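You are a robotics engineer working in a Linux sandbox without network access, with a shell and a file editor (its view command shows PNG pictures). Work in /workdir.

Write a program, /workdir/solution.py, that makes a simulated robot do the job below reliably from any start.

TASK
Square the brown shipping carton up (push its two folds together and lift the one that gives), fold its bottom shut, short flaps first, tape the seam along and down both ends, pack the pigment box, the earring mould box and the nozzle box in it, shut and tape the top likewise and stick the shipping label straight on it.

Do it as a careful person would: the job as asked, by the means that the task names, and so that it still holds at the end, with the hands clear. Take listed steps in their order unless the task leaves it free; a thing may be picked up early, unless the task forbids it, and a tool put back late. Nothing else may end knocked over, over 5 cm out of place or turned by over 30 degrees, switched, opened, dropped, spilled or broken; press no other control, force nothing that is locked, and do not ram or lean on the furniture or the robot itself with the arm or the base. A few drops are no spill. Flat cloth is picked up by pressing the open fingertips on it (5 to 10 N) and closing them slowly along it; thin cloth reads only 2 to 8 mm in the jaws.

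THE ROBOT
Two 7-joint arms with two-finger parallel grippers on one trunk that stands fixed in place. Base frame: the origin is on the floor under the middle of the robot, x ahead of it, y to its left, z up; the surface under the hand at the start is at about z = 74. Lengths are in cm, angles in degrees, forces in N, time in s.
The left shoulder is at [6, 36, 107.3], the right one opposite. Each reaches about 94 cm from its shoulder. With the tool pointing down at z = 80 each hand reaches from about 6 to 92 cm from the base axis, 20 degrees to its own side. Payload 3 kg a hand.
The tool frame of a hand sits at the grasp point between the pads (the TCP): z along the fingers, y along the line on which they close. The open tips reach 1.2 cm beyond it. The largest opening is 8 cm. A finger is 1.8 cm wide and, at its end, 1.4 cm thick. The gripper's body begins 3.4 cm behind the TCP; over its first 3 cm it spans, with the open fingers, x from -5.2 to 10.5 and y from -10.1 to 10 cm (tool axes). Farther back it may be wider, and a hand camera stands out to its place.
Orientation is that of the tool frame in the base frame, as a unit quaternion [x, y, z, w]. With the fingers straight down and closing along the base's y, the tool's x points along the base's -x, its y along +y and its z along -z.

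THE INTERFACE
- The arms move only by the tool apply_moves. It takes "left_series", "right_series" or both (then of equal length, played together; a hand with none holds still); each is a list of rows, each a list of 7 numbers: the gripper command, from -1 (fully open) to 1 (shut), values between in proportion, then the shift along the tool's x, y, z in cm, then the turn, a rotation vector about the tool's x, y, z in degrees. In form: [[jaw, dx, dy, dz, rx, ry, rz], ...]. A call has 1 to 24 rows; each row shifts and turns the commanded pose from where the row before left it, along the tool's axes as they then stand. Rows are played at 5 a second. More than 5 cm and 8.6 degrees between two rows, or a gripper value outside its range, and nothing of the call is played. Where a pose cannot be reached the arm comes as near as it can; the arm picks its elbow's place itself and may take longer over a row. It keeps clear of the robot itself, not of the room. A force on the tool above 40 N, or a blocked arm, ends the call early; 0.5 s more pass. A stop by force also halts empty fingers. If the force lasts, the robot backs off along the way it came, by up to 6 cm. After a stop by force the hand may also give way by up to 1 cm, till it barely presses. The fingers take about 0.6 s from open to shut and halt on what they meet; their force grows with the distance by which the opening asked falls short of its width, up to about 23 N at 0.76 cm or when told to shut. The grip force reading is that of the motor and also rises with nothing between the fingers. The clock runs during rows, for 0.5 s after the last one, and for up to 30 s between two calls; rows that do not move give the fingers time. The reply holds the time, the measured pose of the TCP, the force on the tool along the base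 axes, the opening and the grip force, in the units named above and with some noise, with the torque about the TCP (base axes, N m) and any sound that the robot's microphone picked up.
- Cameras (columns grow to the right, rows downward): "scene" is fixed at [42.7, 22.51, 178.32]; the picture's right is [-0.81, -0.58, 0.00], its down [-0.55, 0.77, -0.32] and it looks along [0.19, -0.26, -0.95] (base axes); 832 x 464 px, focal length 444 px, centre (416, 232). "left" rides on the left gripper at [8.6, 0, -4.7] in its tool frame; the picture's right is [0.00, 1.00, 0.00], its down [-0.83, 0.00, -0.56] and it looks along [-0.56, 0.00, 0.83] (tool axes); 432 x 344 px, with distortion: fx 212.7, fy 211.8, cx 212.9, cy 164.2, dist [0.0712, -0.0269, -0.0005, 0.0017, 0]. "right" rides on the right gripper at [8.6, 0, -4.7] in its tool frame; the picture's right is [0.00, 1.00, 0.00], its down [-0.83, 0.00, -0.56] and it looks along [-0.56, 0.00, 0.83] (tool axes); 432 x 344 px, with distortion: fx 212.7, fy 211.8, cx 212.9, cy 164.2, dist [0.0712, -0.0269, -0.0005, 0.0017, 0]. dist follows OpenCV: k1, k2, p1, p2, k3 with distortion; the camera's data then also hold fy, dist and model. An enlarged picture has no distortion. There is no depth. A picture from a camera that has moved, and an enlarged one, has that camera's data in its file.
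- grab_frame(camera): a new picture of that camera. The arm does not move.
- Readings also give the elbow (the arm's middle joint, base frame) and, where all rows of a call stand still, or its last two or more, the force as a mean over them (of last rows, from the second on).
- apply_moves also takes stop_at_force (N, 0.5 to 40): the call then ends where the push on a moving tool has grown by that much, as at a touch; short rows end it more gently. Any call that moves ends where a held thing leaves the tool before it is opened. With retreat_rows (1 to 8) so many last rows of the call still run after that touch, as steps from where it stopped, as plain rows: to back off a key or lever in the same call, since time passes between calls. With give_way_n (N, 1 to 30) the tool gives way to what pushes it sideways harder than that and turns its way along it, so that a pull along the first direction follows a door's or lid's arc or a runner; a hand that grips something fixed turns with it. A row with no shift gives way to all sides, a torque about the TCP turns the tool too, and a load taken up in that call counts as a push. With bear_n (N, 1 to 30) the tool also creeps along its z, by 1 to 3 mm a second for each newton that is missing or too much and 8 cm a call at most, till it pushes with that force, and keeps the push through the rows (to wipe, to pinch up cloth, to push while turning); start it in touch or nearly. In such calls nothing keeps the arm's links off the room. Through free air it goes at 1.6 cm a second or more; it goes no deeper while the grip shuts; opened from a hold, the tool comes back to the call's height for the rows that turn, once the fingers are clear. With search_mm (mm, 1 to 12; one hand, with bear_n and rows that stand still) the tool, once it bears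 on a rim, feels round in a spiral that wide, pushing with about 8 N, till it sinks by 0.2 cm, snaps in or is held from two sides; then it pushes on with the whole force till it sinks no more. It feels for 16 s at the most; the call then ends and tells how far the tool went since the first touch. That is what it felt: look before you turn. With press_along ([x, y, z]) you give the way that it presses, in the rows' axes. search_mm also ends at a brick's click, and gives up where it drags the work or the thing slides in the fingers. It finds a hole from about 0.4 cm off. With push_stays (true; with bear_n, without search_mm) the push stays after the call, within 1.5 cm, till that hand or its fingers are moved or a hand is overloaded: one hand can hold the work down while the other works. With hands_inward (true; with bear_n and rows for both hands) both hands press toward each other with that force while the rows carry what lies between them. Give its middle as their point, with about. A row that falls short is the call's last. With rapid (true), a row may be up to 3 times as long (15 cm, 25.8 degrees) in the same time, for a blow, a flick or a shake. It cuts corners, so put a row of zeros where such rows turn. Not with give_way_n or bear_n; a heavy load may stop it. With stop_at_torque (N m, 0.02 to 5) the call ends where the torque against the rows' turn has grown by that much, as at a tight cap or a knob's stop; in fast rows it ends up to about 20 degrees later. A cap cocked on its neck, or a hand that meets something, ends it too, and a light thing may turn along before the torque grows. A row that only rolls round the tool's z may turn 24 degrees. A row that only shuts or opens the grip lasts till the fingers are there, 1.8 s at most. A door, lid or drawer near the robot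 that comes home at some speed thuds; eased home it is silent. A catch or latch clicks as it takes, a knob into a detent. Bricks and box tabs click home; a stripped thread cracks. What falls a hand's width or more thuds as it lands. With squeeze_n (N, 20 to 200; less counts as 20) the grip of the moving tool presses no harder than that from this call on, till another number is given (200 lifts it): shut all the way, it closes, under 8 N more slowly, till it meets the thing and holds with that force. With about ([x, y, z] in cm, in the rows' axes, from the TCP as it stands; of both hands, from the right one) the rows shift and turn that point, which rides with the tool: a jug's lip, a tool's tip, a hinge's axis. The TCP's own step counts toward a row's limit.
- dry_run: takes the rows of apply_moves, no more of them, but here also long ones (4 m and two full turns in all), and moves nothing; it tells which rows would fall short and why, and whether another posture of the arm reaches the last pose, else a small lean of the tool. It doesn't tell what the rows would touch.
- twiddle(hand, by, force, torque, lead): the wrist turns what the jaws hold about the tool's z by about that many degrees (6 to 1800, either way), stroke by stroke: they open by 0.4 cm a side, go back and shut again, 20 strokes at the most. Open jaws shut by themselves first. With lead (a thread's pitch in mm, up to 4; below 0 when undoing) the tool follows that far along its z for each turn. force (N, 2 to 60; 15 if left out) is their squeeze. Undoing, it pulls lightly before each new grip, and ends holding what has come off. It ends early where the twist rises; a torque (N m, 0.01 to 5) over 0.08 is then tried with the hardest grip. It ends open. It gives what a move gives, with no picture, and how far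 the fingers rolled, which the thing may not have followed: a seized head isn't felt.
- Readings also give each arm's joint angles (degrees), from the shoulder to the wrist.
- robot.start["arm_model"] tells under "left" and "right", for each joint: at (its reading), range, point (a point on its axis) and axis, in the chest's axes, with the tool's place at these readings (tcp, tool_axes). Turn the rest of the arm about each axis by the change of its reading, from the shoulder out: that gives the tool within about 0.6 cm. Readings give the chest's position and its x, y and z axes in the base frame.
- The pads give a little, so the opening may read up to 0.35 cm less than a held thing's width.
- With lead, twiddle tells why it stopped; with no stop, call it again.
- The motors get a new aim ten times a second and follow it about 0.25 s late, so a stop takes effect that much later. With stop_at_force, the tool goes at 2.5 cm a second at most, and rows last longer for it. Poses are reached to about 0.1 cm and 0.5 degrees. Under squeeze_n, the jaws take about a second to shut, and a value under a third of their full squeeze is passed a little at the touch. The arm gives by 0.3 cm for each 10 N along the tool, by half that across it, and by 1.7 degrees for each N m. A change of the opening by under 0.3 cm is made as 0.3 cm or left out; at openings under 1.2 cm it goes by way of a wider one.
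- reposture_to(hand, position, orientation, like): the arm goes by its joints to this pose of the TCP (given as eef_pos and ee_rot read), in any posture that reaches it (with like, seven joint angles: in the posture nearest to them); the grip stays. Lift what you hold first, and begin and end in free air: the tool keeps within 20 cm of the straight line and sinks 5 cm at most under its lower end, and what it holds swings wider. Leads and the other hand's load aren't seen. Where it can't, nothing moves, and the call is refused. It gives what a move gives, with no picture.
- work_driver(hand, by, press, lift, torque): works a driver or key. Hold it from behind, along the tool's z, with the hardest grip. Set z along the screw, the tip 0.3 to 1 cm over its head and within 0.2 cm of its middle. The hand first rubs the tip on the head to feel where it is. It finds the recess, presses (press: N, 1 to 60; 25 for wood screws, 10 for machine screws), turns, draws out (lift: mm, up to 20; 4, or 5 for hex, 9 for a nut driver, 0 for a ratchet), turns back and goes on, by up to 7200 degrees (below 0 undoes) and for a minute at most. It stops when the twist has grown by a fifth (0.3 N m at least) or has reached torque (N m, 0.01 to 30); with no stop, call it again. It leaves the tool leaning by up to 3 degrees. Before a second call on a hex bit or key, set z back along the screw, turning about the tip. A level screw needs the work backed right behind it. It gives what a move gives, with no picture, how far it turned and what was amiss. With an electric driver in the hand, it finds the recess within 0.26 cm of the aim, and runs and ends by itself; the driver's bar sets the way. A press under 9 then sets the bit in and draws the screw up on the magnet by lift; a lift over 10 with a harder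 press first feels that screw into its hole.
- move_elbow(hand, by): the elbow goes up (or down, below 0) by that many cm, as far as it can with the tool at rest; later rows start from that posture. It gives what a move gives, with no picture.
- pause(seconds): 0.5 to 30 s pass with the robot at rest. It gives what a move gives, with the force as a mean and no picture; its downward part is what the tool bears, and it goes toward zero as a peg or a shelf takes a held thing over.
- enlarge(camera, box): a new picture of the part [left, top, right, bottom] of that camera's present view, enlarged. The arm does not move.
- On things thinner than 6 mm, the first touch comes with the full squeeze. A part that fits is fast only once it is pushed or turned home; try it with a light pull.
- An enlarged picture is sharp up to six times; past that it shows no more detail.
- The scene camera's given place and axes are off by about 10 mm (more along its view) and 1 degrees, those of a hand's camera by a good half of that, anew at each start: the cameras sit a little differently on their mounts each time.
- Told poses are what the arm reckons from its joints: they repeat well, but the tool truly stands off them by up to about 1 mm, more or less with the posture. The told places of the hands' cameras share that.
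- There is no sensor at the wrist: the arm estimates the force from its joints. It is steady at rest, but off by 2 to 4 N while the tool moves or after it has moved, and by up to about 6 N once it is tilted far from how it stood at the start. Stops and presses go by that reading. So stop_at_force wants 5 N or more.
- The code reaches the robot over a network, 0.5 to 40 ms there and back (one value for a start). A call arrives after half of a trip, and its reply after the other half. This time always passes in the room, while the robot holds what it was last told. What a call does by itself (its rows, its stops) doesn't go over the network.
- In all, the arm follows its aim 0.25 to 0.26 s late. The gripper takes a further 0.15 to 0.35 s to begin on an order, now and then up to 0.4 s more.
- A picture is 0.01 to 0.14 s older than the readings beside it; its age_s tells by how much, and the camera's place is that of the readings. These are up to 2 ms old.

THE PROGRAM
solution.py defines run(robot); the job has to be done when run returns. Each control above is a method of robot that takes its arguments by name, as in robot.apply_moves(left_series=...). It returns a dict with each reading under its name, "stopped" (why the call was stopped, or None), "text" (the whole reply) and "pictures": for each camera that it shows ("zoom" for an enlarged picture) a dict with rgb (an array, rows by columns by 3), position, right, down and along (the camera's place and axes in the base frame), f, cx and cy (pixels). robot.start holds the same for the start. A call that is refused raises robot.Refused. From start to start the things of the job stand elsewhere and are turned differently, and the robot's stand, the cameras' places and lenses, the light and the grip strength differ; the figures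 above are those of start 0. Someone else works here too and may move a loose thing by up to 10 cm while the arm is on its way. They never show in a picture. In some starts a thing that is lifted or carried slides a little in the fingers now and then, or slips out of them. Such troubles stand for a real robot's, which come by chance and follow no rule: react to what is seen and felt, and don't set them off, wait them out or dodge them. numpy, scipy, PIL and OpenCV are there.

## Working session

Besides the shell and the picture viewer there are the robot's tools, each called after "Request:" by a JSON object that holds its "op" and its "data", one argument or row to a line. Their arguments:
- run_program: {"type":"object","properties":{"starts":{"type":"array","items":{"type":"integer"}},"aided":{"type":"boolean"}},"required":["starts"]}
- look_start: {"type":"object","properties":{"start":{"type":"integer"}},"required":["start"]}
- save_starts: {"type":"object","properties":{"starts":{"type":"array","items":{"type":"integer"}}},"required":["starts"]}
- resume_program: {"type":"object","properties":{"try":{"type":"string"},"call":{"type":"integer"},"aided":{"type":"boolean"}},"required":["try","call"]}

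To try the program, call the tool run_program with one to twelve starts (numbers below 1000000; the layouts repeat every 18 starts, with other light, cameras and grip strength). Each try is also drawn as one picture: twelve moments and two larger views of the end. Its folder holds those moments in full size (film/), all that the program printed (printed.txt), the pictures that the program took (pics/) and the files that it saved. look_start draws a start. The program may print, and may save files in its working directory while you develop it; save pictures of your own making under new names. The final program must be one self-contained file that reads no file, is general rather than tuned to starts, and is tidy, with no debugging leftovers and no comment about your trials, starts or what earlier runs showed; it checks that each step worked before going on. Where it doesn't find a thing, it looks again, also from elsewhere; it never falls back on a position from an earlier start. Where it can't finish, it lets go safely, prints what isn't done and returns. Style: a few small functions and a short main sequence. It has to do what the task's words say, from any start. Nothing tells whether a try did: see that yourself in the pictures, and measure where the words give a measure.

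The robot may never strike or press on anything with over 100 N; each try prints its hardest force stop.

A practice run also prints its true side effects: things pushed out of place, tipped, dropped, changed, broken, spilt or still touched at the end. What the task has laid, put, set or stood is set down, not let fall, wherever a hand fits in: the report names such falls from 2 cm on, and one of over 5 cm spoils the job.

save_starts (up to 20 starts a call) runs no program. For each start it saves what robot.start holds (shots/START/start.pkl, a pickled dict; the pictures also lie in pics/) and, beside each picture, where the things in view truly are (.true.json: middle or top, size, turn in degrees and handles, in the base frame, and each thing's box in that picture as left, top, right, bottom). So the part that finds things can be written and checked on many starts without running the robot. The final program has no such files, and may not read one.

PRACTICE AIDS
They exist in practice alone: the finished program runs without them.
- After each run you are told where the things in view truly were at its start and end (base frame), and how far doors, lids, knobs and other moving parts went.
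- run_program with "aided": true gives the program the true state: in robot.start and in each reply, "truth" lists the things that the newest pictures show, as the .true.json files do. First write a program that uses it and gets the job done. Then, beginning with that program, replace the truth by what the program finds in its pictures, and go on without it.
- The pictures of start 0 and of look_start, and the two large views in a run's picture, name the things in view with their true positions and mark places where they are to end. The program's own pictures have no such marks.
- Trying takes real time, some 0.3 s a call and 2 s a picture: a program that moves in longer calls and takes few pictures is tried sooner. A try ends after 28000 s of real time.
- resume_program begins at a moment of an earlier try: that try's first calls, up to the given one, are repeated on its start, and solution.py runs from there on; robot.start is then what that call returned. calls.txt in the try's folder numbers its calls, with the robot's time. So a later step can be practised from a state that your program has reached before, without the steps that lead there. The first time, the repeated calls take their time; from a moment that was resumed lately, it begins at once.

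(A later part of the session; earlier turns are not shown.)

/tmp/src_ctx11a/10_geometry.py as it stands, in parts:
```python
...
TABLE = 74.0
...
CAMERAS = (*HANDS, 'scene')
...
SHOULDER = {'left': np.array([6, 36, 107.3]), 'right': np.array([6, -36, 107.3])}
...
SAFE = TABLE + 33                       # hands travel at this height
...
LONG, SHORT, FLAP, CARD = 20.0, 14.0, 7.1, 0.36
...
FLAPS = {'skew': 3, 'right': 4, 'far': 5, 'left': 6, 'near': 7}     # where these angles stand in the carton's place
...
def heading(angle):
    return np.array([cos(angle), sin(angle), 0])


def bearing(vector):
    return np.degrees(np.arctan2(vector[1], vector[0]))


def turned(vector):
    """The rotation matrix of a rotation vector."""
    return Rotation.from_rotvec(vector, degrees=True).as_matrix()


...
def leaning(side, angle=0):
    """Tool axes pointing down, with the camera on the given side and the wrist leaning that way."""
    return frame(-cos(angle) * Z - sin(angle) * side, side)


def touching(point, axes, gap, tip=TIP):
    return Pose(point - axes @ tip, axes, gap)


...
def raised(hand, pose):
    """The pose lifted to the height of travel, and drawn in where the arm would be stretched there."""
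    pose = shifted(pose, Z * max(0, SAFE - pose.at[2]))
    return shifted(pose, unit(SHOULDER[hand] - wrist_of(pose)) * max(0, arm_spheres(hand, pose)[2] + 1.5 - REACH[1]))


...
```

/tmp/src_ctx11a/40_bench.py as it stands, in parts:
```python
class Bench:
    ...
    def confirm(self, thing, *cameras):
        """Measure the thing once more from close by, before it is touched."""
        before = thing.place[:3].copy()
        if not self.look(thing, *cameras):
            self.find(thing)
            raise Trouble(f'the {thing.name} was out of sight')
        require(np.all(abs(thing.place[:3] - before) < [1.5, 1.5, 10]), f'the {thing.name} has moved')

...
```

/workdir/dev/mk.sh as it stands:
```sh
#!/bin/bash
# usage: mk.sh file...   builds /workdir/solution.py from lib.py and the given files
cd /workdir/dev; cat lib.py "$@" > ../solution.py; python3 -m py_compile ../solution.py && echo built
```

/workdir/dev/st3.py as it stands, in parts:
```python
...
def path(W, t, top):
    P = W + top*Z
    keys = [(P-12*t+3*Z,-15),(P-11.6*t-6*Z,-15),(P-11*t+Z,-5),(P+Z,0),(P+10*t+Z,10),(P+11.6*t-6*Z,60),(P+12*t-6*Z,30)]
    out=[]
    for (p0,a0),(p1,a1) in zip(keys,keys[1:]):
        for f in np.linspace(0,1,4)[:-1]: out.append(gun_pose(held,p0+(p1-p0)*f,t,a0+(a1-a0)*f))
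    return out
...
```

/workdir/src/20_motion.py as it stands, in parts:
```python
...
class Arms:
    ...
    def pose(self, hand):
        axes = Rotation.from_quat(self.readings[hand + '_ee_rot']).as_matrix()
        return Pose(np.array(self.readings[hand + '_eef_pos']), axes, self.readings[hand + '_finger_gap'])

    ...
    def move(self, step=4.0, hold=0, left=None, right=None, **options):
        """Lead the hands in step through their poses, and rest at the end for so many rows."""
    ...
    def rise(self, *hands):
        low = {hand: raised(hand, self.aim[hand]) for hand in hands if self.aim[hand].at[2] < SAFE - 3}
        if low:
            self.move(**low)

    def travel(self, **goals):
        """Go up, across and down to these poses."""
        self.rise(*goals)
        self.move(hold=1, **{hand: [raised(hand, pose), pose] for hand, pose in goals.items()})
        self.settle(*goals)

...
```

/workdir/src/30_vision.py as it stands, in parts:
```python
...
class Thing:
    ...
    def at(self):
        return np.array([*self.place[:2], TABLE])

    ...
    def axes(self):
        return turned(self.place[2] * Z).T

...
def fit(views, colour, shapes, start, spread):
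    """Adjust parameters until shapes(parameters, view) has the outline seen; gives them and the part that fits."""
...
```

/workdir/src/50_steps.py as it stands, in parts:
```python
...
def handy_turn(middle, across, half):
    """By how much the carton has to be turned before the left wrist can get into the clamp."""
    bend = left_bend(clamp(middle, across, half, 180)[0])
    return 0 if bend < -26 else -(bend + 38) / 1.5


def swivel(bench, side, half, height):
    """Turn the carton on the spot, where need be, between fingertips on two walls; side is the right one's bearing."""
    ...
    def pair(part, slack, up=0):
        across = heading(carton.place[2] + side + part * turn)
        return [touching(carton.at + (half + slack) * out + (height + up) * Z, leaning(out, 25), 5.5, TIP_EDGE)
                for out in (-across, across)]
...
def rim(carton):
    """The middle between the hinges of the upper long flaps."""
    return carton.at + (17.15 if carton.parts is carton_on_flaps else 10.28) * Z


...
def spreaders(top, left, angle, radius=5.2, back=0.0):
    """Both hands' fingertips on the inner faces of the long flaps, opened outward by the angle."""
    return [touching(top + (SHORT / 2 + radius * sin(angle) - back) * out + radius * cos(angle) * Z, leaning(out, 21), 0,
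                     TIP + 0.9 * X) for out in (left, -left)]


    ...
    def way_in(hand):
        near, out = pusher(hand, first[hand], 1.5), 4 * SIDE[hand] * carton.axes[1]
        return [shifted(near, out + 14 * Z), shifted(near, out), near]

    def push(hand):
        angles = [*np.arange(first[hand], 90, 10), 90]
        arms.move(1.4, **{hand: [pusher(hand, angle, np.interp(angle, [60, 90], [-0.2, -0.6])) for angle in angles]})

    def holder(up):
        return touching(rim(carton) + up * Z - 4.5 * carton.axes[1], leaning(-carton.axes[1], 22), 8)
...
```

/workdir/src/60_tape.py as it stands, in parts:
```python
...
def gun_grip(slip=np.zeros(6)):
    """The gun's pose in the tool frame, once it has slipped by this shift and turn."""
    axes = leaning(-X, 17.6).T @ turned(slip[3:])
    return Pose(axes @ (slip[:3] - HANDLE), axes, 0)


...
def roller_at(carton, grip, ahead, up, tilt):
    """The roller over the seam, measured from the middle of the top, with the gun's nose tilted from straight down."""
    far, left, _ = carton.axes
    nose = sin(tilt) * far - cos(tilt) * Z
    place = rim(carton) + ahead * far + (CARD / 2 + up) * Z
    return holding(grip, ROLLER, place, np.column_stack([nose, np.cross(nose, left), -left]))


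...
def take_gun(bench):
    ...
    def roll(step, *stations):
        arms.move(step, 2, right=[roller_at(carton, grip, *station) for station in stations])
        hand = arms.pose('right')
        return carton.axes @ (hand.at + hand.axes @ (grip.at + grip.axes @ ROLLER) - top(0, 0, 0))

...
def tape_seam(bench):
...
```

```bash
cd /workdir; cat dev/s1.py; echo ------; cat dev/step.py; echo ------; cat dev/ghost.py; echo -----; cat dev/hook.py; cat src/mk.sh; cat dev/from.sh
```

```text
from step import *
for y in (18, 10):
  P=[(x, yy, min(w, y)) for x, yy, w in PLACES]
  for off in (10, 20):
    print('off', off)
    trial('fold_long_flaps', [-53,65,-53,65], [("-15 * (hand == 'left')", f"-{off} * (hand == 'left')")], P, models=('carton_on_flaps', 'carton_on_bottom'))
------
"""one step at several work places: trial(step name, flaps, patches)"""
import sys, glob, numpy as np, ghost, builtins
from multiprocessing import Pool
PLACES = [(59, -17, 22), (63, -19, 16), (53, -26, 25), (54, -12, 32), (50, -12, 39), (43, -22, 45)]
def job(a):
    name, flaps, place, model, subs, args = a
    def patch(ns):
        src = ''.join(open(f).read() for f in sorted(glob.glob('/workdir/src/[5-7]*.py')))
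        for old, new in subs:
            assert old in src, old; src = src.replace(old, new)
        exec(compile(src, 'solution', 'exec'), ns)
    def custom(ns, b, f):
        b.carton.parts, b.carton.place = ns[model], np.array([*place, 90, *flaps], float); b.carton.name = 'label'; f.things = None
        b.park('left', 'right'); b.watch(); f.notes = {}; f.LINKS, f.HANDS = 9, 3.9
        if name == 'lay_tape':
            b.arms.travel(right=ns['roller_at'](b.carton, ns['gun_grip'](), 14, 8, 10)); ns['measure_grip'](b); args2 = [ns['gun_grip']()]
        else: args2 = args
        try: ns[name](b, *args2)
        except Exception as e: f.note('EXC ' + str(e)[:30], 0)
        best = {}
        for (i, w, k), (v, m) in f.notes.items():
            if k not in best or v < best[k][0]: best[k] = v, w.split(':')[0][:4] + w.split(':')[1], m
        return f'  {place} {model[10:14]} ' + '; '.join(f'{k} {v:.1f} @{w} {m}'.strip() for k, (v, w, m) in sorted(best.items()))
    return ghost.one(0, patch=patch, custom=custom)
def trial(name, flaps, subs=(), places=PLACES, models=('carton_on_flaps',), args=()):
    print(name, [s[1] for s in subs])
    with Pool(2) as p:
        for t in p.imap(job, [(name, flaps, pl, m, subs, args) for m in models for pl in places]): print(t[:200], flush=True)
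------
"""kinematic stand-in for the whole program: python3 ghost.py [layouts]; vision is stubbed with the expected places"""
import sys, glob, pickle, inspect, numpy as np, os
from scipy.spatial.transform import Rotation as Rot
from scipy.spatial import cKDTree
from kin import ARM
from layouts import truth
import arms2
np.set_printoptions(precision=1, suppress=True, linewidth=200)
def grid(lo, hi, d=1.1): return np.stack(np.meshgrid(*[np.linspace(a, b, max(2, int((b - a) / d) + 1)) for a, b in zip(lo, hi)]), -1).reshape(-1, 3)
def shell(lo, hi):
    g = grid(lo, hi); return g[(np.isclose(g, lo) | np.isclose(g, hi)).any(1)]
BODY = np.vstack([shell((-2.3, -10.1, -10.5), (2.3, 10.1, -3.4)), shell((-5.2, -1.8, -8.1), (-2.9, 1.8, -4.7)), shell((7.2, -1.8, -8.7), (10.8, 1.8, -5.1)), shell((2, -1.5, -10), (7.2, 1.5, -8))] +
                 [np.array([[4.6 * np.cos(a), 4.6 * np.sin(a), z] for a in np.arange(0, 6.28, .3)]) for z in np.arange(-26, -10, 1.3)])
FING = grid((-.9, 0, -3.4), (.9, 1.5, 1.2), .9)
def body(p, R, gap): return p + np.vstack([BODY, FING + [0, gap / 2, 0], -(FING + [0, gap / 2, 0]) * [1, 1, -1]]) @ R.T
def links(h, q):
    pts = ARM[h].fk(q)[2]
    return np.vstack([np.linspace(pts[1], pts[3], 6), np.linspace(pts[3], pts[5], 10)]), np.array([7] * 6 + [6.5] * 3 + [5.5] * 7)
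class Fake:
    class Refused(Exception): pass
    LINKS, HANDS = 3, 1.8
    def __init__(s, k):
        st = pickle.load(open(f'/workdir/shots/{k}/start.pkl', 'rb'))
        s.q = {h: np.array(st[h + '_joint angles']) for h in ARM}; s.aim = {h: ARM[h].fk(s.q[h])[:2] for h in ARM}; s.at = dict(s.aim); s.jaw = {h: -1 for h in ARM}
        s.text = ''; s.start = dict(st, **s.reply()); s.notes = {}; s.step = 0; s.calls = 0; s.things = None; s.rows = 0
    def reply(s):
        r = dict(text=s.text + '\nheard: rip', stopped=None, time_s=0, pictures={}); s.text = ''
        for h in ARM:
            p, R = s.at[h]; r.update({h + '_eef_pos': p, h + '_ee_rot': Rot.from_matrix(R).as_quat(), h + '_ft_force': np.zeros(3), h + '_finger_gap': max(2.2, 4 * (1 - s.jaw[h])), h + '_joint angles': s.q[h], h + '_elbow': ARM[h].fk(s.q[h])[2][3]})
        return r
    def note(s, kind, value, more=''):
        key = (s.step, s.where, kind)
        if key not in s.notes or value < s.notes[key][0]: s.notes[key] = value, more
    def check(s, moved):
        B = {h: body(*s.at[h], 4 * (1 - s.jaw[h])) for h in ARM}; L = {h: links(h, s.q[h]) for h in ARM}
        if np.linalg.norm(s.at['left'][0] - s.at['right'][0]) < 65:
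            d = cKDTree(B['left']).query(B['right'], distance_upper_bound=4)[0].min()
            if d < s.HANDS: s.note('HANDS', d)
            d, n = arms2.gap(s.q['left'], s.q['right'])
            if d < s.LINKS: s.note('links', d, n)
        for h in moved:
            m = np.minimum(s.q[h] - ARM[h].lim[:, 0], ARM[h].lim[:, 1] - s.q[h])
            if s.LINKS > 5 and not s.retiring: s.note('j6' + h[0], round(s.q[h][5]), s.q[h].round().astype(int)[[0, 1, 2, 4]].tolist() if s.q[h][5] < 25 else '')
            if m.min() < 3 and not s.retiring: s.note(f'limit {h[0]}{m.argmin() + 1}', m.min())
            d = min((np.linalg.norm(B[h][:, :2] - [0, 0], axis=1) - 12).min(), (np.linalg.norm(L[h][0][:, :2] - [0, 0], axis=1) - 12 - L[h][1]).min())
            if h == 'left' and L[h][0][:, 1].max() > 56: s.note('wall', 64 - L[h][0][:, 1].max())
            if h == 'right' and s.where.startswith(('lay_tape', 'tape_seam', 'lay_gun')) and s.jaw[h] > .9:
                g = s.grip; P = s.at[h][0] + (g.at + np.array([[-15.2, -1.77, 2.9], [-11, -1.77, 2.9]]) @ g.axes.T) @ s.at[h][1].T; P = np.vstack([P, s.at[h][0] + s.at[h][1] @ [9, 0, -7]])
                d = np.linalg.norm(P[:, :2] - [6, -36], axis=1).min()
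                if d < 18: s.note('shoulder', d)
            d = (L[h][0][:, 2] - L[h][1]).min() - 74
            if d < 6: s.note('low ' + h[0], d)
            if B[h][:, 2].min() < 102 and s.things:
                for name, tree in s.things():
                    d = tree.query(B[h], distance_upper_bound=2)[0].min()
                    if d < 0.9: s.note(f'{h[0]}~{name}', d)
    def here(s):
        f = sys._getframe(2); s.retiring = False
        while f.f_code.co_name in ('play', 'move', '<genexpr>', 'roll', 'rise', 'travel', 'retire', 'reposture', 'grip', 'stand_back', 'park'): 
            s.retiring |= f.f_code.co_name == 'retire'; f = f.f_back
        s.where = f'{f.f_code.co_name}:{f.f_lineno}' + ('' if f.f_code.co_name != 'watch' else f'<{f.f_back.f_code.co_name}'); s.calls += 1
    def apply_moves(s, left_series=None, right_series=None, **kw):
        ser = {h: v for h, v in (('left', left_series), ('right', right_series)) if v is not None}; s.here()
        for i in range(len(next(iter(ser.values())))):
            moved = []; s.rows += 1
            for h, rows in ser.items():
                r = rows[i]; p, R = s.aim[h]; s.jaw[h] = r[0]
                if not (np.linalg.norm(r[1:4]) < 5.01 and np.linalg.norm(r[4:]) < 8.61): raise s.Refused(str(r))
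                if np.abs(r[1:]).max() < 1e-6: continue
                s.aim[h] = s.at[h] = p + R @ r[1:4], R @ Rot.from_rotvec(r[4:], degrees=True).as_matrix(); moved.append(h)
                s.q[h], e = ARM[h].ik(*s.aim[h], s.q[h], iters=25)
                if e > 0.012 and s.retiring:
                    s.aim[h] = s.at[h] = ARM[h].fk(s.q[h])[:2]; s.text += f'{h} hand out of reach: row {i + 1}'
                elif e > 0.012: s.note('SHORT ' + h[0], -30 * e, s.q[h].round().astype(int))
            if moved: s.check(moved)
            if s.text: break
        return s.reply()
    def reposture_to(s, hand, position, orientation, like=None):
        s.here(); s.aim[hand] = s.at[hand] = np.array(position), Rot.from_quat(orientation).as_matrix(); rng = np.random.default_rng(0); best = []
        for k in range(12):
            q, e = ARM[hand].ik(*s.aim[hand], np.array(like) + rng.normal(size=7) * 12 * k, iters=80, centre=0.01); best.append((e > 0.003, np.linalg.norm(q - like), q, e))
            if e < 0.003 and (k == 0 or k > 5): break
        bad, _, q, e = min(best, key=lambda b: b[:2])
        if bad: s.note('REFUSED ' + hand[0], -30 * e)
        if np.abs(q - like)[:6].max() > 90: s.note('odd ' + hand[0], 0, q.round().astype(int))
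        s.q[hand] = q; s.check([hand]); return s.reply()
    def pause(s, seconds): return s.reply()
def one(k, T=None, last=99, patch=None, custom=None):
    ns = {}; exec(compile(''.join(open(f).read() for f in sorted(glob.glob('/workdir/src/[0-9]*.py'))), 'solution', 'exec'), ns); f = Fake(k % 18); T = T or truth(k)
    b = ns['Bench'](f); seen = set(); info = []
    if 'label feeder' not in T:
        l = T['shipping label']; T['label feeder'] = dict(centre=np.array(l['centre']) + 3.6 * ns['heading'](l['yaw'] + 90), yaw=l['yaw'])
    def locate(thing, views, expected=None, within=0, **kw):
        if expected is not None: thing.place = expected.copy()
        elif thing.name not in seen and thing.name != 'label':
            t = T[{'tape gun': 'red tape gun'}.get(thing.name, thing.name)]; thing.place[:3] = *t['centre'][:2], t['yaw'] + 90 * (thing.name == 'label feeder'); seen.add(thing.name)
        return within != 1
    def require(ok, why):
        if not ok and 'could not get' in why: raise ns['Trouble'](why)
        if not ok and 'tape' not in why and 'roller' not in why: f.note('REQUIRE ' + why, 0)
    ns['Bench'].view = lambda *a: None
    ns.update(locate=locate, require=require, search=lambda t, v, g, *a: g, mount_errors=lambda *a: b.errors, seen_inside=lambda b, box, cam: cam != 'scene', fit=lambda v, c, s, start, sp: (start, 1))
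    if patch: patch(ns)
    cache = {}
    def things():
        out = []
        for t in (b.gun, b.feeder, *b.boxes):
            if t.name not in seen or (t is b.gun and 'tape' in title) or t.name in title or (t is b.feeder and 'take the label' in title): continue
            if t.name not in cache:
                S = t.solids() + ([b.gun.at + p @ b.gun.axes for p in (ns['disc'](3.7, 0.9, 5.4, 0, 5.6), ns['block']((8, -6.4, 0), (15.4, -1, 5.8)))] if t is b.gun else [])
                if t is b.feeder: S = [t.at + ns['block']((-4.8, -5.9, 0), (5.25, 5.9, 7.5)) @ t.axes, t.at + ns['block']((-8.7, -3, 7.4), (0, 3, 7.5)) @ t.axes]
                cache[t.name] = ns['point_cloud'](S)
            out.append((t.name[:4], cache[t.name]))
        return out
    f.things = things; f.grip = ns['gun_grip']()
    title = ''
    if custom: return custom(ns, b, f)
    for f.step, (title, step, *args) in enumerate(ns['STEPS'][:last]):
        step(b, *args); p = b.carton.place[:3].round().astype(int).tolist()
        if not info or info[-1][1] != p: info.append((f.step, p))
    out = [f'== {k} calls {f.calls} rows {f.rows} ' + ' '.join(f'{i}:{p}' for i, p in info).replace(', ', ',')]; by = {}
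    for (i, where, kind), (v, more) in f.notes.items(): by.setdefault((i, where), []).append(f'{kind} {v:.1f} {more}'.strip())
    return '\n'.join(out + [f'   {i} {where}: ' + '; '.join(x) for (i, where), x in by.items()])
if __name__ == '__main__':
    from multiprocessing import Pool
    for text in Pool(2).imap(one, [int(a) for a in sys.argv[1:]] or range(18)): print(text, flush=True)
-----


# ---- dev hooks
import pickle, os, time, traceback
np.set_printoptions(precision=2, suppress=True, linewidth=220)
DEV = dict(truth={}, n=0, calls=0, stop=None, first=0, state=None, tries=2)
_print = print
def log(*a): _print(*a, file=open('log.txt', 'a'))
def print(*a): _print(*a); log(*a)
class Spy:
    def __init__(self, r): self._r = r; DEV['calls'] = (DEV['state'] or {}).get('call', 0); self.start = r.start; self.Refused = r.Refused
    def __getattr__(self, name):
        f = getattr(self._r, name)
        def call(**k):
            r = f(**k); DEV['calls'] += 1
            for t in r.get('truth', []): DEV['truth'][t['name'].replace('brown shipping ', '')] = t
            if name in ('apply_moves', 'reposture_to'):
                import inspect
                where = [f'{x.function}:{x.lineno}' for x in inspect.stack(0)[1:6] if x.function not in ('play', 'move', '<genexpr>', 'call', 'roll')][0]
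                F = ' '.join(f"{h[0]}{np.round(r[h + '_ft_force']).astype(int)}" for h in HANDS if np.linalg.norm(r[h + '_ft_force']) > 4.5)
                odd = [l[:230] for l in r['text'].split('\n') if 'heard' in l or 'reach' in l or 'stopped' in l.lower() or 'held back' in l]
                big = max(np.linalg.norm(r[h + '_ft_force']) for h in HANDS) > 27
                if 'lay_tape' in where or 'gun' in where or 'measure' in where or 'tape_seam' in where: F = F if big else ''
                if F or odd and odd != ['heard: rip'] and odd != ['heard: rip, rip']: log('   .', DEV['calls'], where, F, *odd)
                _print(DEV['calls'], where, *[' '.join('%d' % x for x in r[h + '_joint angles']) + ' |' for h in HANDS], file=open('joints.txt', 'a'))
                if DEV.get('grip') is not None and 'lay_tape' in where:
                    p = Rotation.from_quat(r['right_ee_rot']).as_matrix(); g = DEV['grip']; c = DEV['bench'].carton; w = np.array(r['right_eef_pos']) + p @ (g.at + g.axes @ ROLLER) - rim(c) - .18 * Z
                    log('     roller', DEV['calls'], c.axes @ w, 'F', np.round(c.axes @ r['right_ft_force'], 1))
            return r
        return call
def overlay(view, solids):
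    im = np.clip(view.rgb * 150, 0, 255).astype(np.uint8); im[~view.known] //= 2
    d = [view.project(s) for s in solids]; w, n = outline(d)
    for p in w @ np.vstack(d):
        if abs(p).max() < 5000: cv2.circle(im, tuple(np.int32(np.round(p))), 0, (0, 0, 255), -1)
    if im.shape[1] > 500:
        c = np.clip(np.vstack(d).mean(0), [216, 172], [616, 292]).astype(int); im = im[c[1] - 172:c[1] + 172, c[0] - 216:c[0] + 216]
    return im[..., ::-1]
_fit = fit
def fit(views, colour, shapes, start, spread):
    v, q = _fit(views, colour, shapes, start, spread); DEV.setdefault('q', []).append(q); return v, q
def true_place(thing):
    T = DEV['truth']
    if thing.name == 'carton':
        c = T.get('carton')
        if not c: return None
        if thing.parts is lying_carton: return np.array([*c['centre'][:2], c['yaw']])
        n = heading(c['yaw'] + 90); p = np.array(c['centre'])
        return min((np.array([*(p + sg * 7.18 * n)[:2], c['yaw']]) for sg in (1, -1)), key=lambda a: np.linalg.norm(a[:2] - thing.place[:2]))
    t = T.get({'tape gun': 'red tape gun', 'label': 'shipping label'}.get(thing.name, thing.name))
    return t and np.array([*t['centre'][:2], t['yaw']])
_locate = locate
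def locate(thing, views, **k):
    DEV['q'] = []; ok = _locate(thing, views, **k); DEV['n'] += 1; t = true_place(thing)
    e = '' if t is None else np.r_[thing.place[:2] - t[:2], (thing.place[2] - t[2] + 45) % 90 - 45]
    ang = ' '.join(f"{''.join(w[0] for w in n.split()[1:]).upper()}={x['now']:.0f}" for n, x in sorted(DEV['truth'].items()) if 'now' in x and n.startswith('carton') and abs(x['now']) > 3 and abs(x['now'] - 90) > 2.5) if thing.name == 'carton' else ''
    log('  L%d' % DEV['n'], thing.name[:7], 'q%.2f' % max(DEV['q']), np.round(thing.place).astype(int), 'err', e, ang)
    cv2.imwrite('L%03d.jpg' % DEV['n'], np.hstack([overlay(v, thing.solids()) for v in views]))
    return ok
_measure_grip = measure_grip
def measure_grip(bench):
    views = []; old = bench.view
    bench.view = lambda *a: views.append(old(*a)) or views[-1]
    try: g = _measure_grip(bench)
    finally: del bench.view
    p = bench.arms.pose('right'); DEV['n'] += 1
    cv2.imwrite('L%03d.jpg' % DEV['n'], np.hstack([overlay(v, [p.at + (g.at + x @ g.axes.T) @ p.axes.T for x in [gun_handle(-4.05)]]) for v in views]))
    t = DEV['truth'].get('red tape gun'); tr = ''
    if t and 'handles' in t:
        cen = p.axes.T @ (np.array(t['centre']) - p.at); d = cen - p.axes.T @ (np.array(t['handles'][0]) - p.at); a = unit(d * [1, 0, 1]); tr = cen + 14.15 * a - 5.05 * Y
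    log('  L%d grip q%.2f roller' % (DEV['n'], DEV['q'][-1]), g.at + g.axes @ ROLLER, 'true', tr); DEV['grip'] = g
    return g
_seen = seen_inside
def seen_inside(bench, box, camera):
    ns = np.nansum; got = []
    np.nansum = lambda a: got.append(ns(a)) or got[-1]
    try: r = _seen(bench, box, camera)
    finally: np.nansum = ns
    log('  inside', box.name[:7], camera, '%.1f' % got[-1]); return r
def dump(bench):
    return dict(label=bench.label_grip, whites={k: v.tolist() for k, v in bench.whites.items()}, errors={k: np.round(v, 3).tolist() for k, v in bench.errors.items()}, first=np.round(bench.first_middle, 2).tolist(), model=bench.carton.parts.__name__, home=None if bench.gun_home is None else bench.gun_home.tolist(),
                places={t.name: np.round(t.place, 2).tolist() for t in (bench.carton, bench.gun, bench.feeder, *bench.boxes)})
def load(bench, st):
    bench.errors = {k: np.array(v) for k, v in st['errors'].items()}; bench.first_middle = np.array(st['first']); bench.carton.parts = globals()[st['model']]
    bench.label_grip = st.get('label'); bench.waiting_gap['left'] = 0 if bench.label_grip else 8; bench.whites = {k: np.array(v) for k, v in st.get('whites', {}).items()}
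    bench.gun_home = None if st.get('home') is None else np.array(st['home'])
    bench.boxes = [b for b in bench.boxes if b.name in st['places']]
    for t in (bench.carton, bench.gun, bench.feeder, *bench.boxes): t.place = np.array(st['places'][t.name])
def run(robot):
    import json
    bench = Bench(Spy(robot))
    DEV['bench'] = bench
    if DEV['state']: load(bench, DEV['state'])
    for i, (title, step, *args) in list(enumerate(STEPS))[DEV['first']:DEV['stop']]:
        log('==', i, title, 'call', DEV['calls'], 't %.0f' % bench.arms.readings['time_s'])
        if i: json.dump(dict(dump(bench), call=DEV['calls']), open('state%02d.json' % i, 'w'))
        if not attempt(bench, title, step, *args): print('FAILED', title); break
    else:
        json.dump(dict(dump(bench), call=DEV['calls']), open('state%02d.json' % (i + 1), 'w')); print('FINISHED', DEV['calls'])
    if DEV['stop'] is None: let_go(bench)
#!/bin/bash
# mk.sh            : final build
# mk.sh 'python'   : dev build with hooks and that line appended
cd /workdir/src; cat [0-9]*.py > ../solution.py
if [ $# -gt 0 ]; then cat ../dev/hook.py >> ../solution.py; echo "$1" >> ../solution.py; fi
python3 -m py_compile ../solution.py && wc -l ../solution.py; python3 -m pyflakes ../solution.py 2>/dev/null | grep -v "unused\|redefinition" | head
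#!/bin/bash
# from.sh RUN STEP [extra python]: dev build that resumes at that step
f=$(ls -d /workdir/runs/$1*)/state$(printf %02d $2).json
/workdir/src/mk.sh "TRIES=4; DEV.update(first=$2, state=$(sed s/null/None/g $f)); $3"; echo "resume $(basename $(dirname $f)) call $(python3 -c "import json;print(json.load(open('$f'))['call'])")"
```

```bash
cd /workdir; cp -r src /tmp/src_ctx12a; cat runs/085_start*/log.txt runs/083_start0/log.txt | grep "carton q" | sed 's/.*q\([0-9.]*\) .*/\1/' | sort -n | uniq -c | awk '{printf "%s:%s ", $2,$1}'; echo; python3 dev/sum.py 085 | cut -c1-170 | head -90
```

```text
0.24:1 0.34:2 0.35:1 0.38:1 0.43:1 0.53:1 0.54:1 0.56:1 0.63:1 0.65:1 0.77:2 0.79:4 0.80:6 0.81:2 0.82:1 0.83:5 0.84:5 0.85:7 0.86:11 0.87:3 0.88:1 0.89:4 0.90:8 0.91:10 0.92:9 0.93:10 0.94:6 0.95:5 0.96:16 0.97:8 0.98:3 0.99:2 1.00:3 
##### 085_start1
== 2 stand it up call 55 t 93
   . 84 travel:263  right hand (row 8: joint 2, 7 at its end ; short by 0.6 cm and 6.0 degrees) stopped in row 9 (right hand): the arm was blocked
== 7 fold the long bottom flaps call 153 t 261
   . 161 push:916 l[-3 -2 19] r[ 3 -1  4]
   . 163 push:916 l[-1 -3  6] r[-4  1  5] stopped in row 18 (right hand): the force on the tool passed its limit at 40 N 
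Trying to fold the long bottom flaps: a move was stopped: stopped in row 18 (right hand): the force on the tool passed its limit at 40 N 
  L23 carton q0.34 [ 44 -22  43  89 -55  63 -51  66] err [-0.5   0.39  4.21] BBF=41 FBF=50 RBF=87
  L24 carton q0.34 [ 44 -22  43  89 -55  63 -51  66] err [-0.5   0.39  4.21] BBF=41 FBF=50 RBF=87
  L25 carton q0.35 [ 44 -22  43  89 -55  63 -51  66] err [-0.5   0.39  4.21] BBF=41 FBF=50 RBF=87
  L26 carton q0.54 [ 45 -23  38  88 -55  63 -23  66] err [-0.09 -0.45 -0.53] BBF=41 FBF=50 RBF=87
  L27 carton q0.24 [ 45 -23  38  88 -55  63 -23  66] err [-0.09 -0.45 -0.53] BBF=41 FBF=50 RBF=87
  L28 carton q0.43 [ 45 -23  38  88 -55  63 -23  66] err [-0.09 -0.45 -0.53] BBF=41 FBF=50 RBF=87
  L29 carton q0.38 [ 45 -23  38  88 -55  63 -23  66] err [-0.09 -0.45 -0.53] BBF=41 FBF=50 RBF=87
  L30 carton q0.53 [ 45 -23  39  88 -55  63 -19  67] err [-0.08 -0.43 -0.49] BBF=41 FBF=50 RBF=87
Trying to fold the long bottom flaps: the carton was out of sight
FAILED fold the long bottom flaps
carton 0:[37,-16,-72] 1:[39,-29,-73] 2:[39,-28,-86] 2:[31,-22,74] 3:[44,-22,43] 7:[45,-23,38]
##### 085_start10
== 1 square the carton up call 34 t 43
Trying to square the carton up: the carton is not square
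== 4 open the long bottom flaps out call 138 t 240
   . 143 spread_long_flaps:868  left hand (row 4: the arm would meet the other arm; short by 1.4 cm and 0.0 degrees)
Trying to open the long bottom flaps out: a hand could not get where it had to
   . 159 spread_long_flaps:868  left hand (row 4: the arm would meet the other arm; short by 1.4 cm and 0.0 degrees)
Trying to open the long bottom flaps out: a hand could not get where it had to
FAILED open the long bottom flaps out
carton 0:[50,-32,-54] 1:[54,-33,-55] 2:[53,-33,-81] 2:[61,-36,90] 3:[53,-26,25]
##### 085_start17
== 0 find the things call 0 t 0
  L1 tape gu q1.00 [59 25 -6] err
== 4 open the long bottom flaps out call 91 t 159
   . 96 spread_long_flaps:868  left hand (row 3: the arm would meet the other arm; short by 0.4 cm and 0.0 degrees)
== 7 fold the long bottom flaps call 139 t 239
   . 147 push:916 l[-6  3  4] r[ 3 -2  4] left hand (row 15: the arm would meet the other arm; short by 1.0 cm and 3.0 degrees)
Trying to fold the long bottom flaps: a hand could not get where it had to
  L22 carton q0.56 [ 52 -14  33  90 -54  63 -55  65] err [ 0.01 -0.05  0.55] BBF=-53 FBF=6 LBF=63 RBF=64
   . 166 push:916 l[-4  2  8] left hand (row 17: the arm would meet the other arm; short by 0.7 cm and 2.0 degrees)
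Trying to fold the long bottom flaps: a hand could not get where it had to
FAILED fold the long bottom flaps
carton 0:[44,2,-84] 1:[45,-9,-82] 2:[49,-13,90] 3:[50,-13,40] 7:[52,-14,32]
##### 085_start3
== 12 pack the pigment box call 250 t 456
  L32 pigment q0.83 [ 71  -5 -61] err [ 0.65 -0.52  0.72]
== 13 pack the earring mould box call 278 t 509
Trying to pack the earring mould box: the earring mould box is not in the fingers
== 19 tape the top call 457 t 826
Trying to tape the top: the tape tore too soon
== 21 take the label call 561 t 1046
  L71 label q0.48 [68 28  4] err [0.36 0.1  0.32]
Trying to take the label: the label is not seen on the feeder
  L74 label q0.48 [68 28  4] err [0.36 0.1  0.33]
Trying to take the label: the label is not seen on the feeder
FAILED take the label
carton 0:[61,-22,-88] 1:[64,-27,-89] 2:[62,-37,89] 3:[62,-21,16] 13:[61,-11,16] 13:[60,-10,20] 13:[61,-41,5] 15:[61,-17,18] 19:[62,-18,23]
```

```bash
cd /workdir; cat > /tmp/e.py <<'EOF'
import sys; sys.path.insert(0,'dev'); from ed import sub
# 1 mirror
sub('50', "which the right hand holds down at first", "which the left hand holds down at first")
sub('50', "turned(-15 * (hand == 'left') * Z)", "turned(-20 * (hand == 'left') * Z)")
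sub('50', """        return touching(rim(carton) + up * Z - 4.5 * carton.axes[1], leaning(-carton.axes[1], 22), 8)
    arms.travel(left=way_in('left')[0], right=holder(12))
    bench.confirm(carton, *CAMERAS)
    arms.move(left=way_in('left')[1:])
    if carton.place[FLAPS['right']] < 10:
        arms.move(right=holder(5))
        arms.move(0.8, 2, right=holder(-0.8))
    push('left')
    arms.move(right=[holder(12), *way_in('right')])
    push('right')
""", """        return touching(rim(carton) + up * Z + 4.5 * carton.axes[1], leaning(carton.axes[1], 22), 8)
    arms.travel(left=holder(12), right=way_in('right')[0])
    bench.confirm(carton, *CAMERAS)
    arms.move(right=way_in('right')[1:])
    if carton.place[FLAPS['left']] < 10:
        arms.move(left=holder(5))
        arms.move(0.8, 2, left=holder(-0.8))
    push('right')
    arms.move(left=[holder(12), *way_in('left')])
    push('left')
""")
# 2 swivel
sub('50', '''def swivel(bench, side, half, height):
    """Turn the carton on the spot, where need be, between fingertips on two walls; side is the right one's bearing."""
    arms, carton = bench.arms, bench.carton
    turn = handy_turn(carton.at, heading(carton.place[2] + side), half)
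''', '''def swivel(bench, side, half, height, turn):
    """Turn the carton on the spot between fingertips on two walls; side is the right one's bearing."""
    arms, carton = bench.arms, bench.carton
''')
sub('50', "    if turn:\n", "    if abs(turn) > 5:\n")
sub('50', """    swivel(bench, side, half, height)
""", """    swivel(bench, side, half, height, handy_turn(bench.carton.at, heading(bench.carton.place[2] + side), half))
""")
sub('50', '''def work_place(bench):
    """Where and how turned the carton is to stand: clear of the other things and handy for both arms."""
    def facing(spot):
        arm = (spot - SHOULDER['right'])[:2]
        return min(45, bearing(arm) + 1.3 * max(0, 58 - np.linalg.norm(arm)))

''', '''def facing(spot):
    """How a carton on this spot has to be turned for the right arm to draw the gun along its seam."""
    arm = (spot - SHOULDER['right'])[:2]
    return min(45, bearing(arm) + 1.3 * max(0, 58 - np.linalg.norm(arm)))


def work_place(bench):
    """Where and how turned the carton is to stand: clear of the other things and handy for both arms."""
''')
sub('50', "spreaders(spot + 17 * Z, left, 0, 10, 1)]", "spreaders(spot + 17 * Z, heading(min(facing(spot), 18) + 90), 0, 10, 1)]")
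sub('50', "return np.array([*spot[:2], facing(spot)])", "return np.array([*spot[:2], min(facing(spot), 18)])")
sub('60', '''def tape_seam(bench):
    arms, grip = bench.arms, gun_grip()
    take_gun(bench)
''', '''def tape_seam(bench):
    arms, carton, grip = bench.arms, bench.carton, gun_grip()
    swivel(bench, -90, SHORT / 2 + CARD, rim(carton)[2] - TABLE - 3, facing(carton.at) - carton.place[2])
    take_gun(bench)
''')
sub('60', "roller_at(bench.carton, grip, 14, 8, 10)", "roller_at(carton, grip, 14, 8, 10)")
# 3 retire
sub('20', "for i in range(1, max(map(len, ways.values()))):", "for i in range(1, max(map(len, ways.values()), default=0)):")
sub('20', """        low = {hand: raised(hand, self.aim[hand]) for hand in hands if self.aim[hand].at[2] < SAFE - 3}
        if low:
            self.move(**low)
""", """        self.move(**{hand: raised(hand, self.aim[hand]) for hand in hands if self.aim[hand].at[2] < SAFE - 3})
""")
sub('20', """                self.travel(**goals)
""", """                self.rise(*goals)
                self.travel(**{hand: pose for hand, pose in goals.items() if not flat(self.aim[hand])})
""")
sub('20', "if max(first.axes[2, 2], last.axes[2, 2]) > -0.6 or np.linalg.norm(turn) < 15:", "if flat(first) or flat(last) or np.linalg.norm(turn) < 15:")
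sub('10', '''def left_bend(pose):''', '''def flat(pose):
    return pose.axes[2, 2] > -0.6


def left_bend(pose):''')
sub('50', "at(1, 4, 30)", "at(1, 5, 32)")
# 4 tape
sub('60', "(13.5, -4.3, 10)", "(13.5, -3.8, 10)")
sub('60', """(roll(0.5, (10.7, -4.3, 10))[0] - 11.4) * carton.axes[0, :2]
    roll(0.5, (10.7, -4.3, 10), (10.7, -1, 10))
""", """(roll(0.5, (10.7, -3.8, 10))[0] - 11.4) * carton.axes[0, :2]
    roll(0.5, (10.7, -3.8, 10), (10.7, -2.5, 10))
    roll(0.5, (10.7, -1, 10))
""")
sub('60', "    roll(1, (3, 0.8, 10), (-3, 0.8, 30), (-9.7, 0.8, 54))\n", "    roll(1, (-9.7, 0.8, 10))\n    roll(1, (-9.7, 0.8, 54))\n")
sub('60', "roll(0.4, (wall, -1.5, 54), (wall, -3.8, 54))", "roll(0.4, (wall, -1.5, 54), (wall, -3, 54))")
# 5 vision
sub('30', """    return max((fit(views, thing.colour, shapes, start, spread) for start in starts), key=lambda pair: pair[1])
""", """    place, quality = max((fit(views, thing.colour, shapes, start, spread) for start in starts), key=lambda pair: pair[1])
    for flap, angle in itertools.product(np.arange(4, len(place)), (-55, 0, 55)):
        if quality < 0.75:
            other = fit(views, thing.colour, shapes, np.where(np.arange(len(place)) == flap, angle, place), spread)
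            place, quality = other if other[1] > quality + 0.03 else (place, quality)
    return place, quality
""")
EOF
python3 /tmp/e.py && src/mk.sh && cd dev && OMP_NUM_THREADS=1 timeout 550 python3 ghost.py > /tmp/g.txt 2>&1; cut -c1-190 /tmp/g.txt
```

```text
1296 ../solution.py
== 0 calls 351 rows 2658 0:[59,-2,-77] 1:[62,-13,-77] 2:[59,-23,90] 3:[59,-17,18] 8:[58,-17,18] 12:[58,-9,18] 15:[59,-17,18] 19:[58,-17,18]
   6 fold_short_flap:901: links 1.2 hand-bar
   6 fold_short_flap:903: links 0.8 hand-bar
   6 watch:652<fold_short_flap: links 1.9 hub-bar
   16 fold_short_flap:903: links 2.0 hand-neck
   16 watch:652<fold_short_flap: links 2.5 hand-bar
== 1 calls 388 rows 2850 0:[36,-17,-73] 1:[39,-29,-73] 2:[36,-22,90] 3:[43,-22,18] 8:[42,-22,45] 10:[42,-22,5] 12:[39,-9,5] 15:[45,-24,18] 19:[44,-24,40]
   0 lookout:627: SHORT r -2.2 [  8 -61  10 173   9  67 -22]; limit r4 1.0
   5 watch:652<fold_short_flap: links 3.0 hub-bar
   8 measure_grip:998: links 1.1 hand-fore
   8 lay_tape:1029: links -7.0 l7-elbow
   8 lay_tape:1031: links -9.1 l7-elbow
   8 lay_tape:1033: links -9.0 l6-elbow
   8 lay_tape:1034: links -4.8 bar-upper
   8 lay_tape:1036: links -1.8 bar-upper
   8 lay_tape:1037: links -1.7 neck-upper
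   8 lay_tape:1038: links -1.2 bar-upper
   8 lay_tape:1040: links -0.8 bar-upper
   8 lay_tape:1042: links -0.1 bar-upper
   8 lay_tape:1043: links -2.8 bar-upper
   8 lay_tape:1046: shoulder 16.6
   8 lay_tape:1047: shoulder 16.2
   8 lay_tape:1049: shoulder 16.2
   8 lay_tape:1050: shoulder 16.4
   8 lay_tape:1054: shoulder 16.4
   8 lay_tape:1056: shoulder 17.4
   8 lay_gun_down:983: shoulder 17.8
   8 lay_gun_down:985: shoulder 17.1
   19 measure_grip:998: links 1.0 hand-elbow
   19 lay_tape:1029: links -6.2 l7-elbow
   19 lay_tape:1031: links -9.5 l7-elbow
   19 lay_tape:1033: links -7.2 l7-elbow
   19 lay_tape:1034: links -4.2 neck-upper
   19 lay_tape:1036: links -0.3 neck-upper
   19 lay_tape:1037: links -0.2 neck-upper
   19 lay_tape:1038: links 0.2 neck-upper
   19 lay_tape:1040: links 0.6 neck-upper
   19 lay_tape:1042: links 0.6 neck-upper
   19 lay_tape:1043: links -2.2 bar-upper
   19 lay_tape:1044: links 1.9 neck-upper
   19 lay_tape:1046: shoulder 16.6
   19 lay_tape:1047: shoulder 15.9
   19 lay_tape:1049: shoulder 15.9
   19 lay_tape:1050: shoulder 16.3
   19 lay_tape:1054: shoulder 16.3
   19 lay_tape:1056: shoulder 17.6
   19 lay_gun_down:985: shoulder 17.3
   22 stick_label:1232: limit r4 1.0; SHORT r -0.5 [  13  -25    8  173   63   29 -110]; HANDS 1.6
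   22 stick_label:1233: HANDS 1.1
   22 stick_label:1236: HANDS 1.7
== 2 calls 370 rows 2786 0:[53,-8,-101] 1:[51,-19,-101] 2:[49,-14,90] 3:[57,-16,18] 8:[56,-17,25] 12:[53,-14,25] 14:[49,-14,25] 15:[59,-16,18] 19:[58,-17,18]
   1 square_up:710: l~tape 0.5
   1 square_up:711: l~tape 0.6
   6 fold_short_flap:901: links 1.8 hand-bar
   6 fold_short_flap:903: links 1.4 hand-bar
   6 watch:652<fold_short_flap: links 2.1 hub-bar
   16 fold_short_flap:903: links 1.9 hand-neck
   16 watch:652<fold_short_flap: links 2.4 hand-bar
== 3 calls 352 rows 2747 0:[64,-24,-89] 1:[64,-27,-89] 2:[61,-36,90] 3:[61,-20,17] 8:[60,-21,17] 13:[61,-45,2] 15:[61,-16,18] 19:[60,-17,18]
   2 flip:780: limit l7 1.6
   5 fold_short_flap:901: links 2.6 hand-bar
   5 fold_short_flap:903: links 2.5 hand-bar
   15 bring:839: links -0.1 hand-hub
   16 fold_short_flap:901: links 2.1 hand-neck
   16 fold_short_flap:903: links 0.9 hand-neck
   16 watch:652<fold_short_flap: links 1.5 hand-neck
== 4 calls 349 rows 2620 0:[58,-15,-77] 1:[61,-27,-77] 2:[59,-16,90] 3:[59,-16,18] 8:[58,-16,18] 13:[57,-12,18] 15:[59,-16,18] 19:[58,-16,18]
   6 fold_short_flap:901: links 1.1 hand-bar
   6 fold_short_flap:903: links 0.7 hand-bar
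   6 watch:652<fold_short_flap: links 1.9 hub-bar
   16 fold_short_flap:903: links 1.9 hand-neck
   16 watch:652<fold_short_flap: links 2.4 hand-bar
== 5 calls 360 rows 2744 0:[61,-16,-76] 1:[64,-28,-76] 2:[60,-21,90] 3:[60,-17,18] 8:[59,-17,18] 12:[60,-8,18] 14:[60,-28,18] 15:[60,-17,18] 19:[59,-17,18]
   14 take_box:1132: r~tape 0.5
   16 fold_short_flap:901: links 2.6 hand-neck
   16 fold_short_flap:903: links 1.4 hand-neck
   16 watch:652<fold_short_flap: links 2.1 hand-neck
== 6 calls 372 rows 2884 0:[67,-24,-100] 2:[67,-25,90] 3:[63,-19,16] 8:[62,-20,16] 12:[63,-41,7] 13:[63,-21,7] 14:[63,-16,7] 15:[63,-19,16] 19:[62,-20,16]
   1 square_up:713: l~tape 0.1
   2 flip:780: limit l7 1.0; SHORT l -1.0 [  7  40  21  86  87  66 118]; limit r7 2.5
   5 fold_short_flap:901: links 1.4 hand-neck
   5 fold_short_flap:903: links 1.6 hand-neck
   5 watch:652<fold_short_flap: links 2.7 l7-bar
   16 fold_short_flap:901: links 1.1 hand-neck
   16 fold_short_flap:903: links 0.1 hand-neck
   16 watch:652<fold_short_flap: links 0.5 hand-neck
== 7 calls 348 rows 2630 0:[58,-7,-101] 1:[55,-18,-101] 2:[53,-21,90] 3:[59,-15,18] 8:[58,-16,18] 12:[53,-13,18] 15:[59,-15,18] 19:[58,-16,18]
   1 square_up:710: l~tape 0.1
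   1 square_up:711: l~tape 0.1
   1 square_up:712: l~tape 0.3
   1 square_up:713: l~tape 0.2
   6 fold_short_flap:901: links 1.2 hand-bar
   6 fold_short_flap:903: links 0.7 hand-bar
   6 watch:652<fold_short_flap: links 1.8 hub-bar
   16 fold_short_flap:903: links 1.8 hand-neck
   16 watch:652<fold_short_flap: links 2.4 hand-bar
== 8 calls 375 rows 2843 0:[56,-13,-75] 1:[59,-24,-75] 2:[54,-30,90] 3:[56,-18,18] 8:[56,-18,26] 12:[58,-30,19] 13:[54,-10,19] 15:[56,-18,18] 19:[56,-18,26]
   6 fold_short_flap:901: links 2.0 hand-bar
   6 fold_short_flap:903: links 1.6 hand-bar
   6 watch:652<fold_short_flap: links 2.3 hub-bar
   12 take_box:1132: r~nozz 0.8
   17 fold_short_flap:901: links 2.0 hand-neck
   17 fold_short_flap:903: links 1.0 hand-bar
   17 watch:652<fold_short_flap: links 1.0 hand-bar
== 9 calls 356 rows 2733 0:[58,-15,-102] 1:[55,-27,-102] 2:[53,-18,90] 3:[57,-16,18] 8:[57,-17,25] 12:[57,-32,16] 15:[59,-16,18] 19:[58,-16,18]
   6 fold_short_flap:901: links 1.8 hand-bar
   6 fold_short_flap:903: links 1.4 hand-bar
   6 watch:652<fold_short_flap: links 2.1 hub-bar
   16 fold_short_flap:903: links 1.8 hand-neck
   16 watch:652<fold_short_flap: links 2.4 hand-bar
   22 stick_label:1232: HANDS 0.7
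   22 stick_label:1233: HANDS 0.8
   22 stick_label:1236: HANDS 1.4
== 10 calls 388 rows 2976 0:[52,-30,-55] 1:[56,-35,-55] 2:[60,-38,90] 3:[53,-26,18] 8:[52,-26,25] 10:[52,-26,12] 12:[53,-31,12] 13:[53,-46,0] 15:[59,-18,18] 19:[58,-18,18]
   0 lookout:627: HANDS 1.4
   0 survey:672: HANDS 1.4
   1 square_up:715: links 3.0 l7-hub
   1 square_up:716: links 3.0 l7-hub
   1 square_up:718: links 3.0 l7-hub
   2 flip:780: limit l7 2.2
   6 fold_short_flap:903: links 2.8 hand-bar
   8 lay_tape:1047: shoulder 16.3
   8 lay_tape:1049: shoulder 16.6
   8 lay_tape:1050: shoulder 17.6
   8 lay_tape:1054: shoulder 17.8
   15 bring:839: links 2.3 hand-hub
   16 fold_short_flap:901: links 2.9 hand-neck
   16 fold_short_flap:903: links 1.8 hand-neck
   16 watch:652<fold_short_flap: links 2.5 hand-bar
== 11 calls 345 rows 2611 0:[57,-11,-97] 1:[56,-23,-97] 2:[53,-24,90] 3:[58,-16,18] 8:[58,-16,23] 15:[59,-16,18]
   1 square_up:710: l~tape 0.8
   6 fold_short_flap:901: links 1.3 hand-bar
   6 fold_short_flap:903: links 0.9 hand-bar
   6 watch:652<fold_short_flap: links 1.9 hub-bar
   16 fold_short_flap:901: links 3.0 hand-neck
   16 fold_short_flap:903: links 1.7 hand-neck
   16 watch:652<fold_short_flap: links 2.3 hand-bar
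== 12 calls 367 rows 2780 0:[52,-11,-86] 1:[53,-23,-86] 2:[51,-16,90] 3:[58,-16,18] 8:[58,-16,23] 12:[53,-18,23] 13:[53,-13,23] 15:[59,-16,18]
   6 fold_short_flap:901: links 1.3 hand-bar
   6 fold_short_flap:903: links 0.9 hand-bar
   6 watch:652<fold_short_flap: links 1.9 hub-bar
   14 take_box:1132: r~tape 0.7
   16 fold_short_flap:901: links 2.9 hand-neck
   16 fold_short_flap:903: links 1.6 hand-neck
   16 watch:652<fold_short_flap: links 2.3 hand-bar
== 13 calls 375 rows 2837 0:[55,-21,-66] 1:[59,-32,-66] 2:[54,-25,90] 3:[58,-17,18] 12:[54,-17,18] 14:[54,-22,18] 15:[58,-15,18] 19:[58,-15,24]
   6 fold_short_flap:901: links 1.2 hand-bar
   6 fold_short_flap:903: links 0.9 hand-bar
   6 watch:652<fold_short_flap: links 2.0 hub-bar
   8 take_gun:976: r~labe 0.5
   8 lay_gun_down:986: r~labe 0.5
   16 fold_short_flap:903: links 2.2 hand-neck
   16 watch:652<fold_short_flap: links 2.6 hand-bar
   19 take_gun:976: r~labe 0.5
   19 lay_gun_down:986: r~labe 0.5
== 14 calls 348 rows 2666 0:[63,-21,-108] 1:[61,-27,-108] 2:[58,-26,90] 3:[58,-18,18] 8:[57,-18,18] 14:[58,-28,18] 15:[58,-18,18] 19:[57,-18,18]
   6 fold_short_flap:901: links 1.4 hand-bar
   6 fold_short_flap:903: links 1.0 hand-bar
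   6 watch:652<fold_short_flap: links 2.1 hub-bar
   16 fold_short_flap:903: links 2.5 hand-neck
   16 watch:652<fold_short_flap: links 2.9 hand-bar
== 15 calls 374 rows 2804 0:[54,-3,-112] 1:[49,-14,-112] 2:[53,-12,90] 3:[54,-12,18] 8:[54,-12,32] 10:[54,-12,21] 12:[48,-20,21] 15:[58,-16,18] 19:[58,-16,24]
   1 square_up:710: l~tape 0.3
   1 square_up:711: l~tape 0.2
   1 square_up:712: l~tape 0.7
   1 square_up:713: l~tape 0.7
   6 watch:652<fold_short_flap: links 2.9 hub-bar
   16 fold_short_flap:903: links 2.3 hand-neck
   16 watch:652<fold_short_flap: links 2.7 hand-bar
== 16 calls 362 rows 2721 0:[60,-20,-96] 1:[58,-32,-96] 2:[56,-25,90] 3:[56,-17,18] 8:[55,-17,27] 12:[56,-22,27] 15:[56,-17,18] 19:[55,-17,27]
   6 fold_short_flap:901: links 2.3 hand-bar
   6 fold_short_flap:903: links 1.8 hand-bar
   6 watch:652<fold_short_flap: links 2.4 hub-bar
   12 take_box:1132: l~tape 0.8
   17 fold_short_flap:901: links 2.5 hand-bar
   17 fold_short_flap:903: links 1.5 hand-bar
   17 watch:652<fold_short_flap: links 1.4 hand-bar
== 17 calls 367 rows 2728 0:[44,3,-83] 1:[45,-9,-83] 2:[49,-12,90] 3:[50,-12,18] 8:[49,-13,39] 10:[49,-13,17] 15:[52,-16,18] 19:[51,-17,34]
   8 lay_tape:1047: shoulder 17.1
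   8 lay_tape:1049: shoulder 17.3
   19 lay_tape:1047: shoulder 17.1
   19 lay_tape:1049: shoulder 17.4
```

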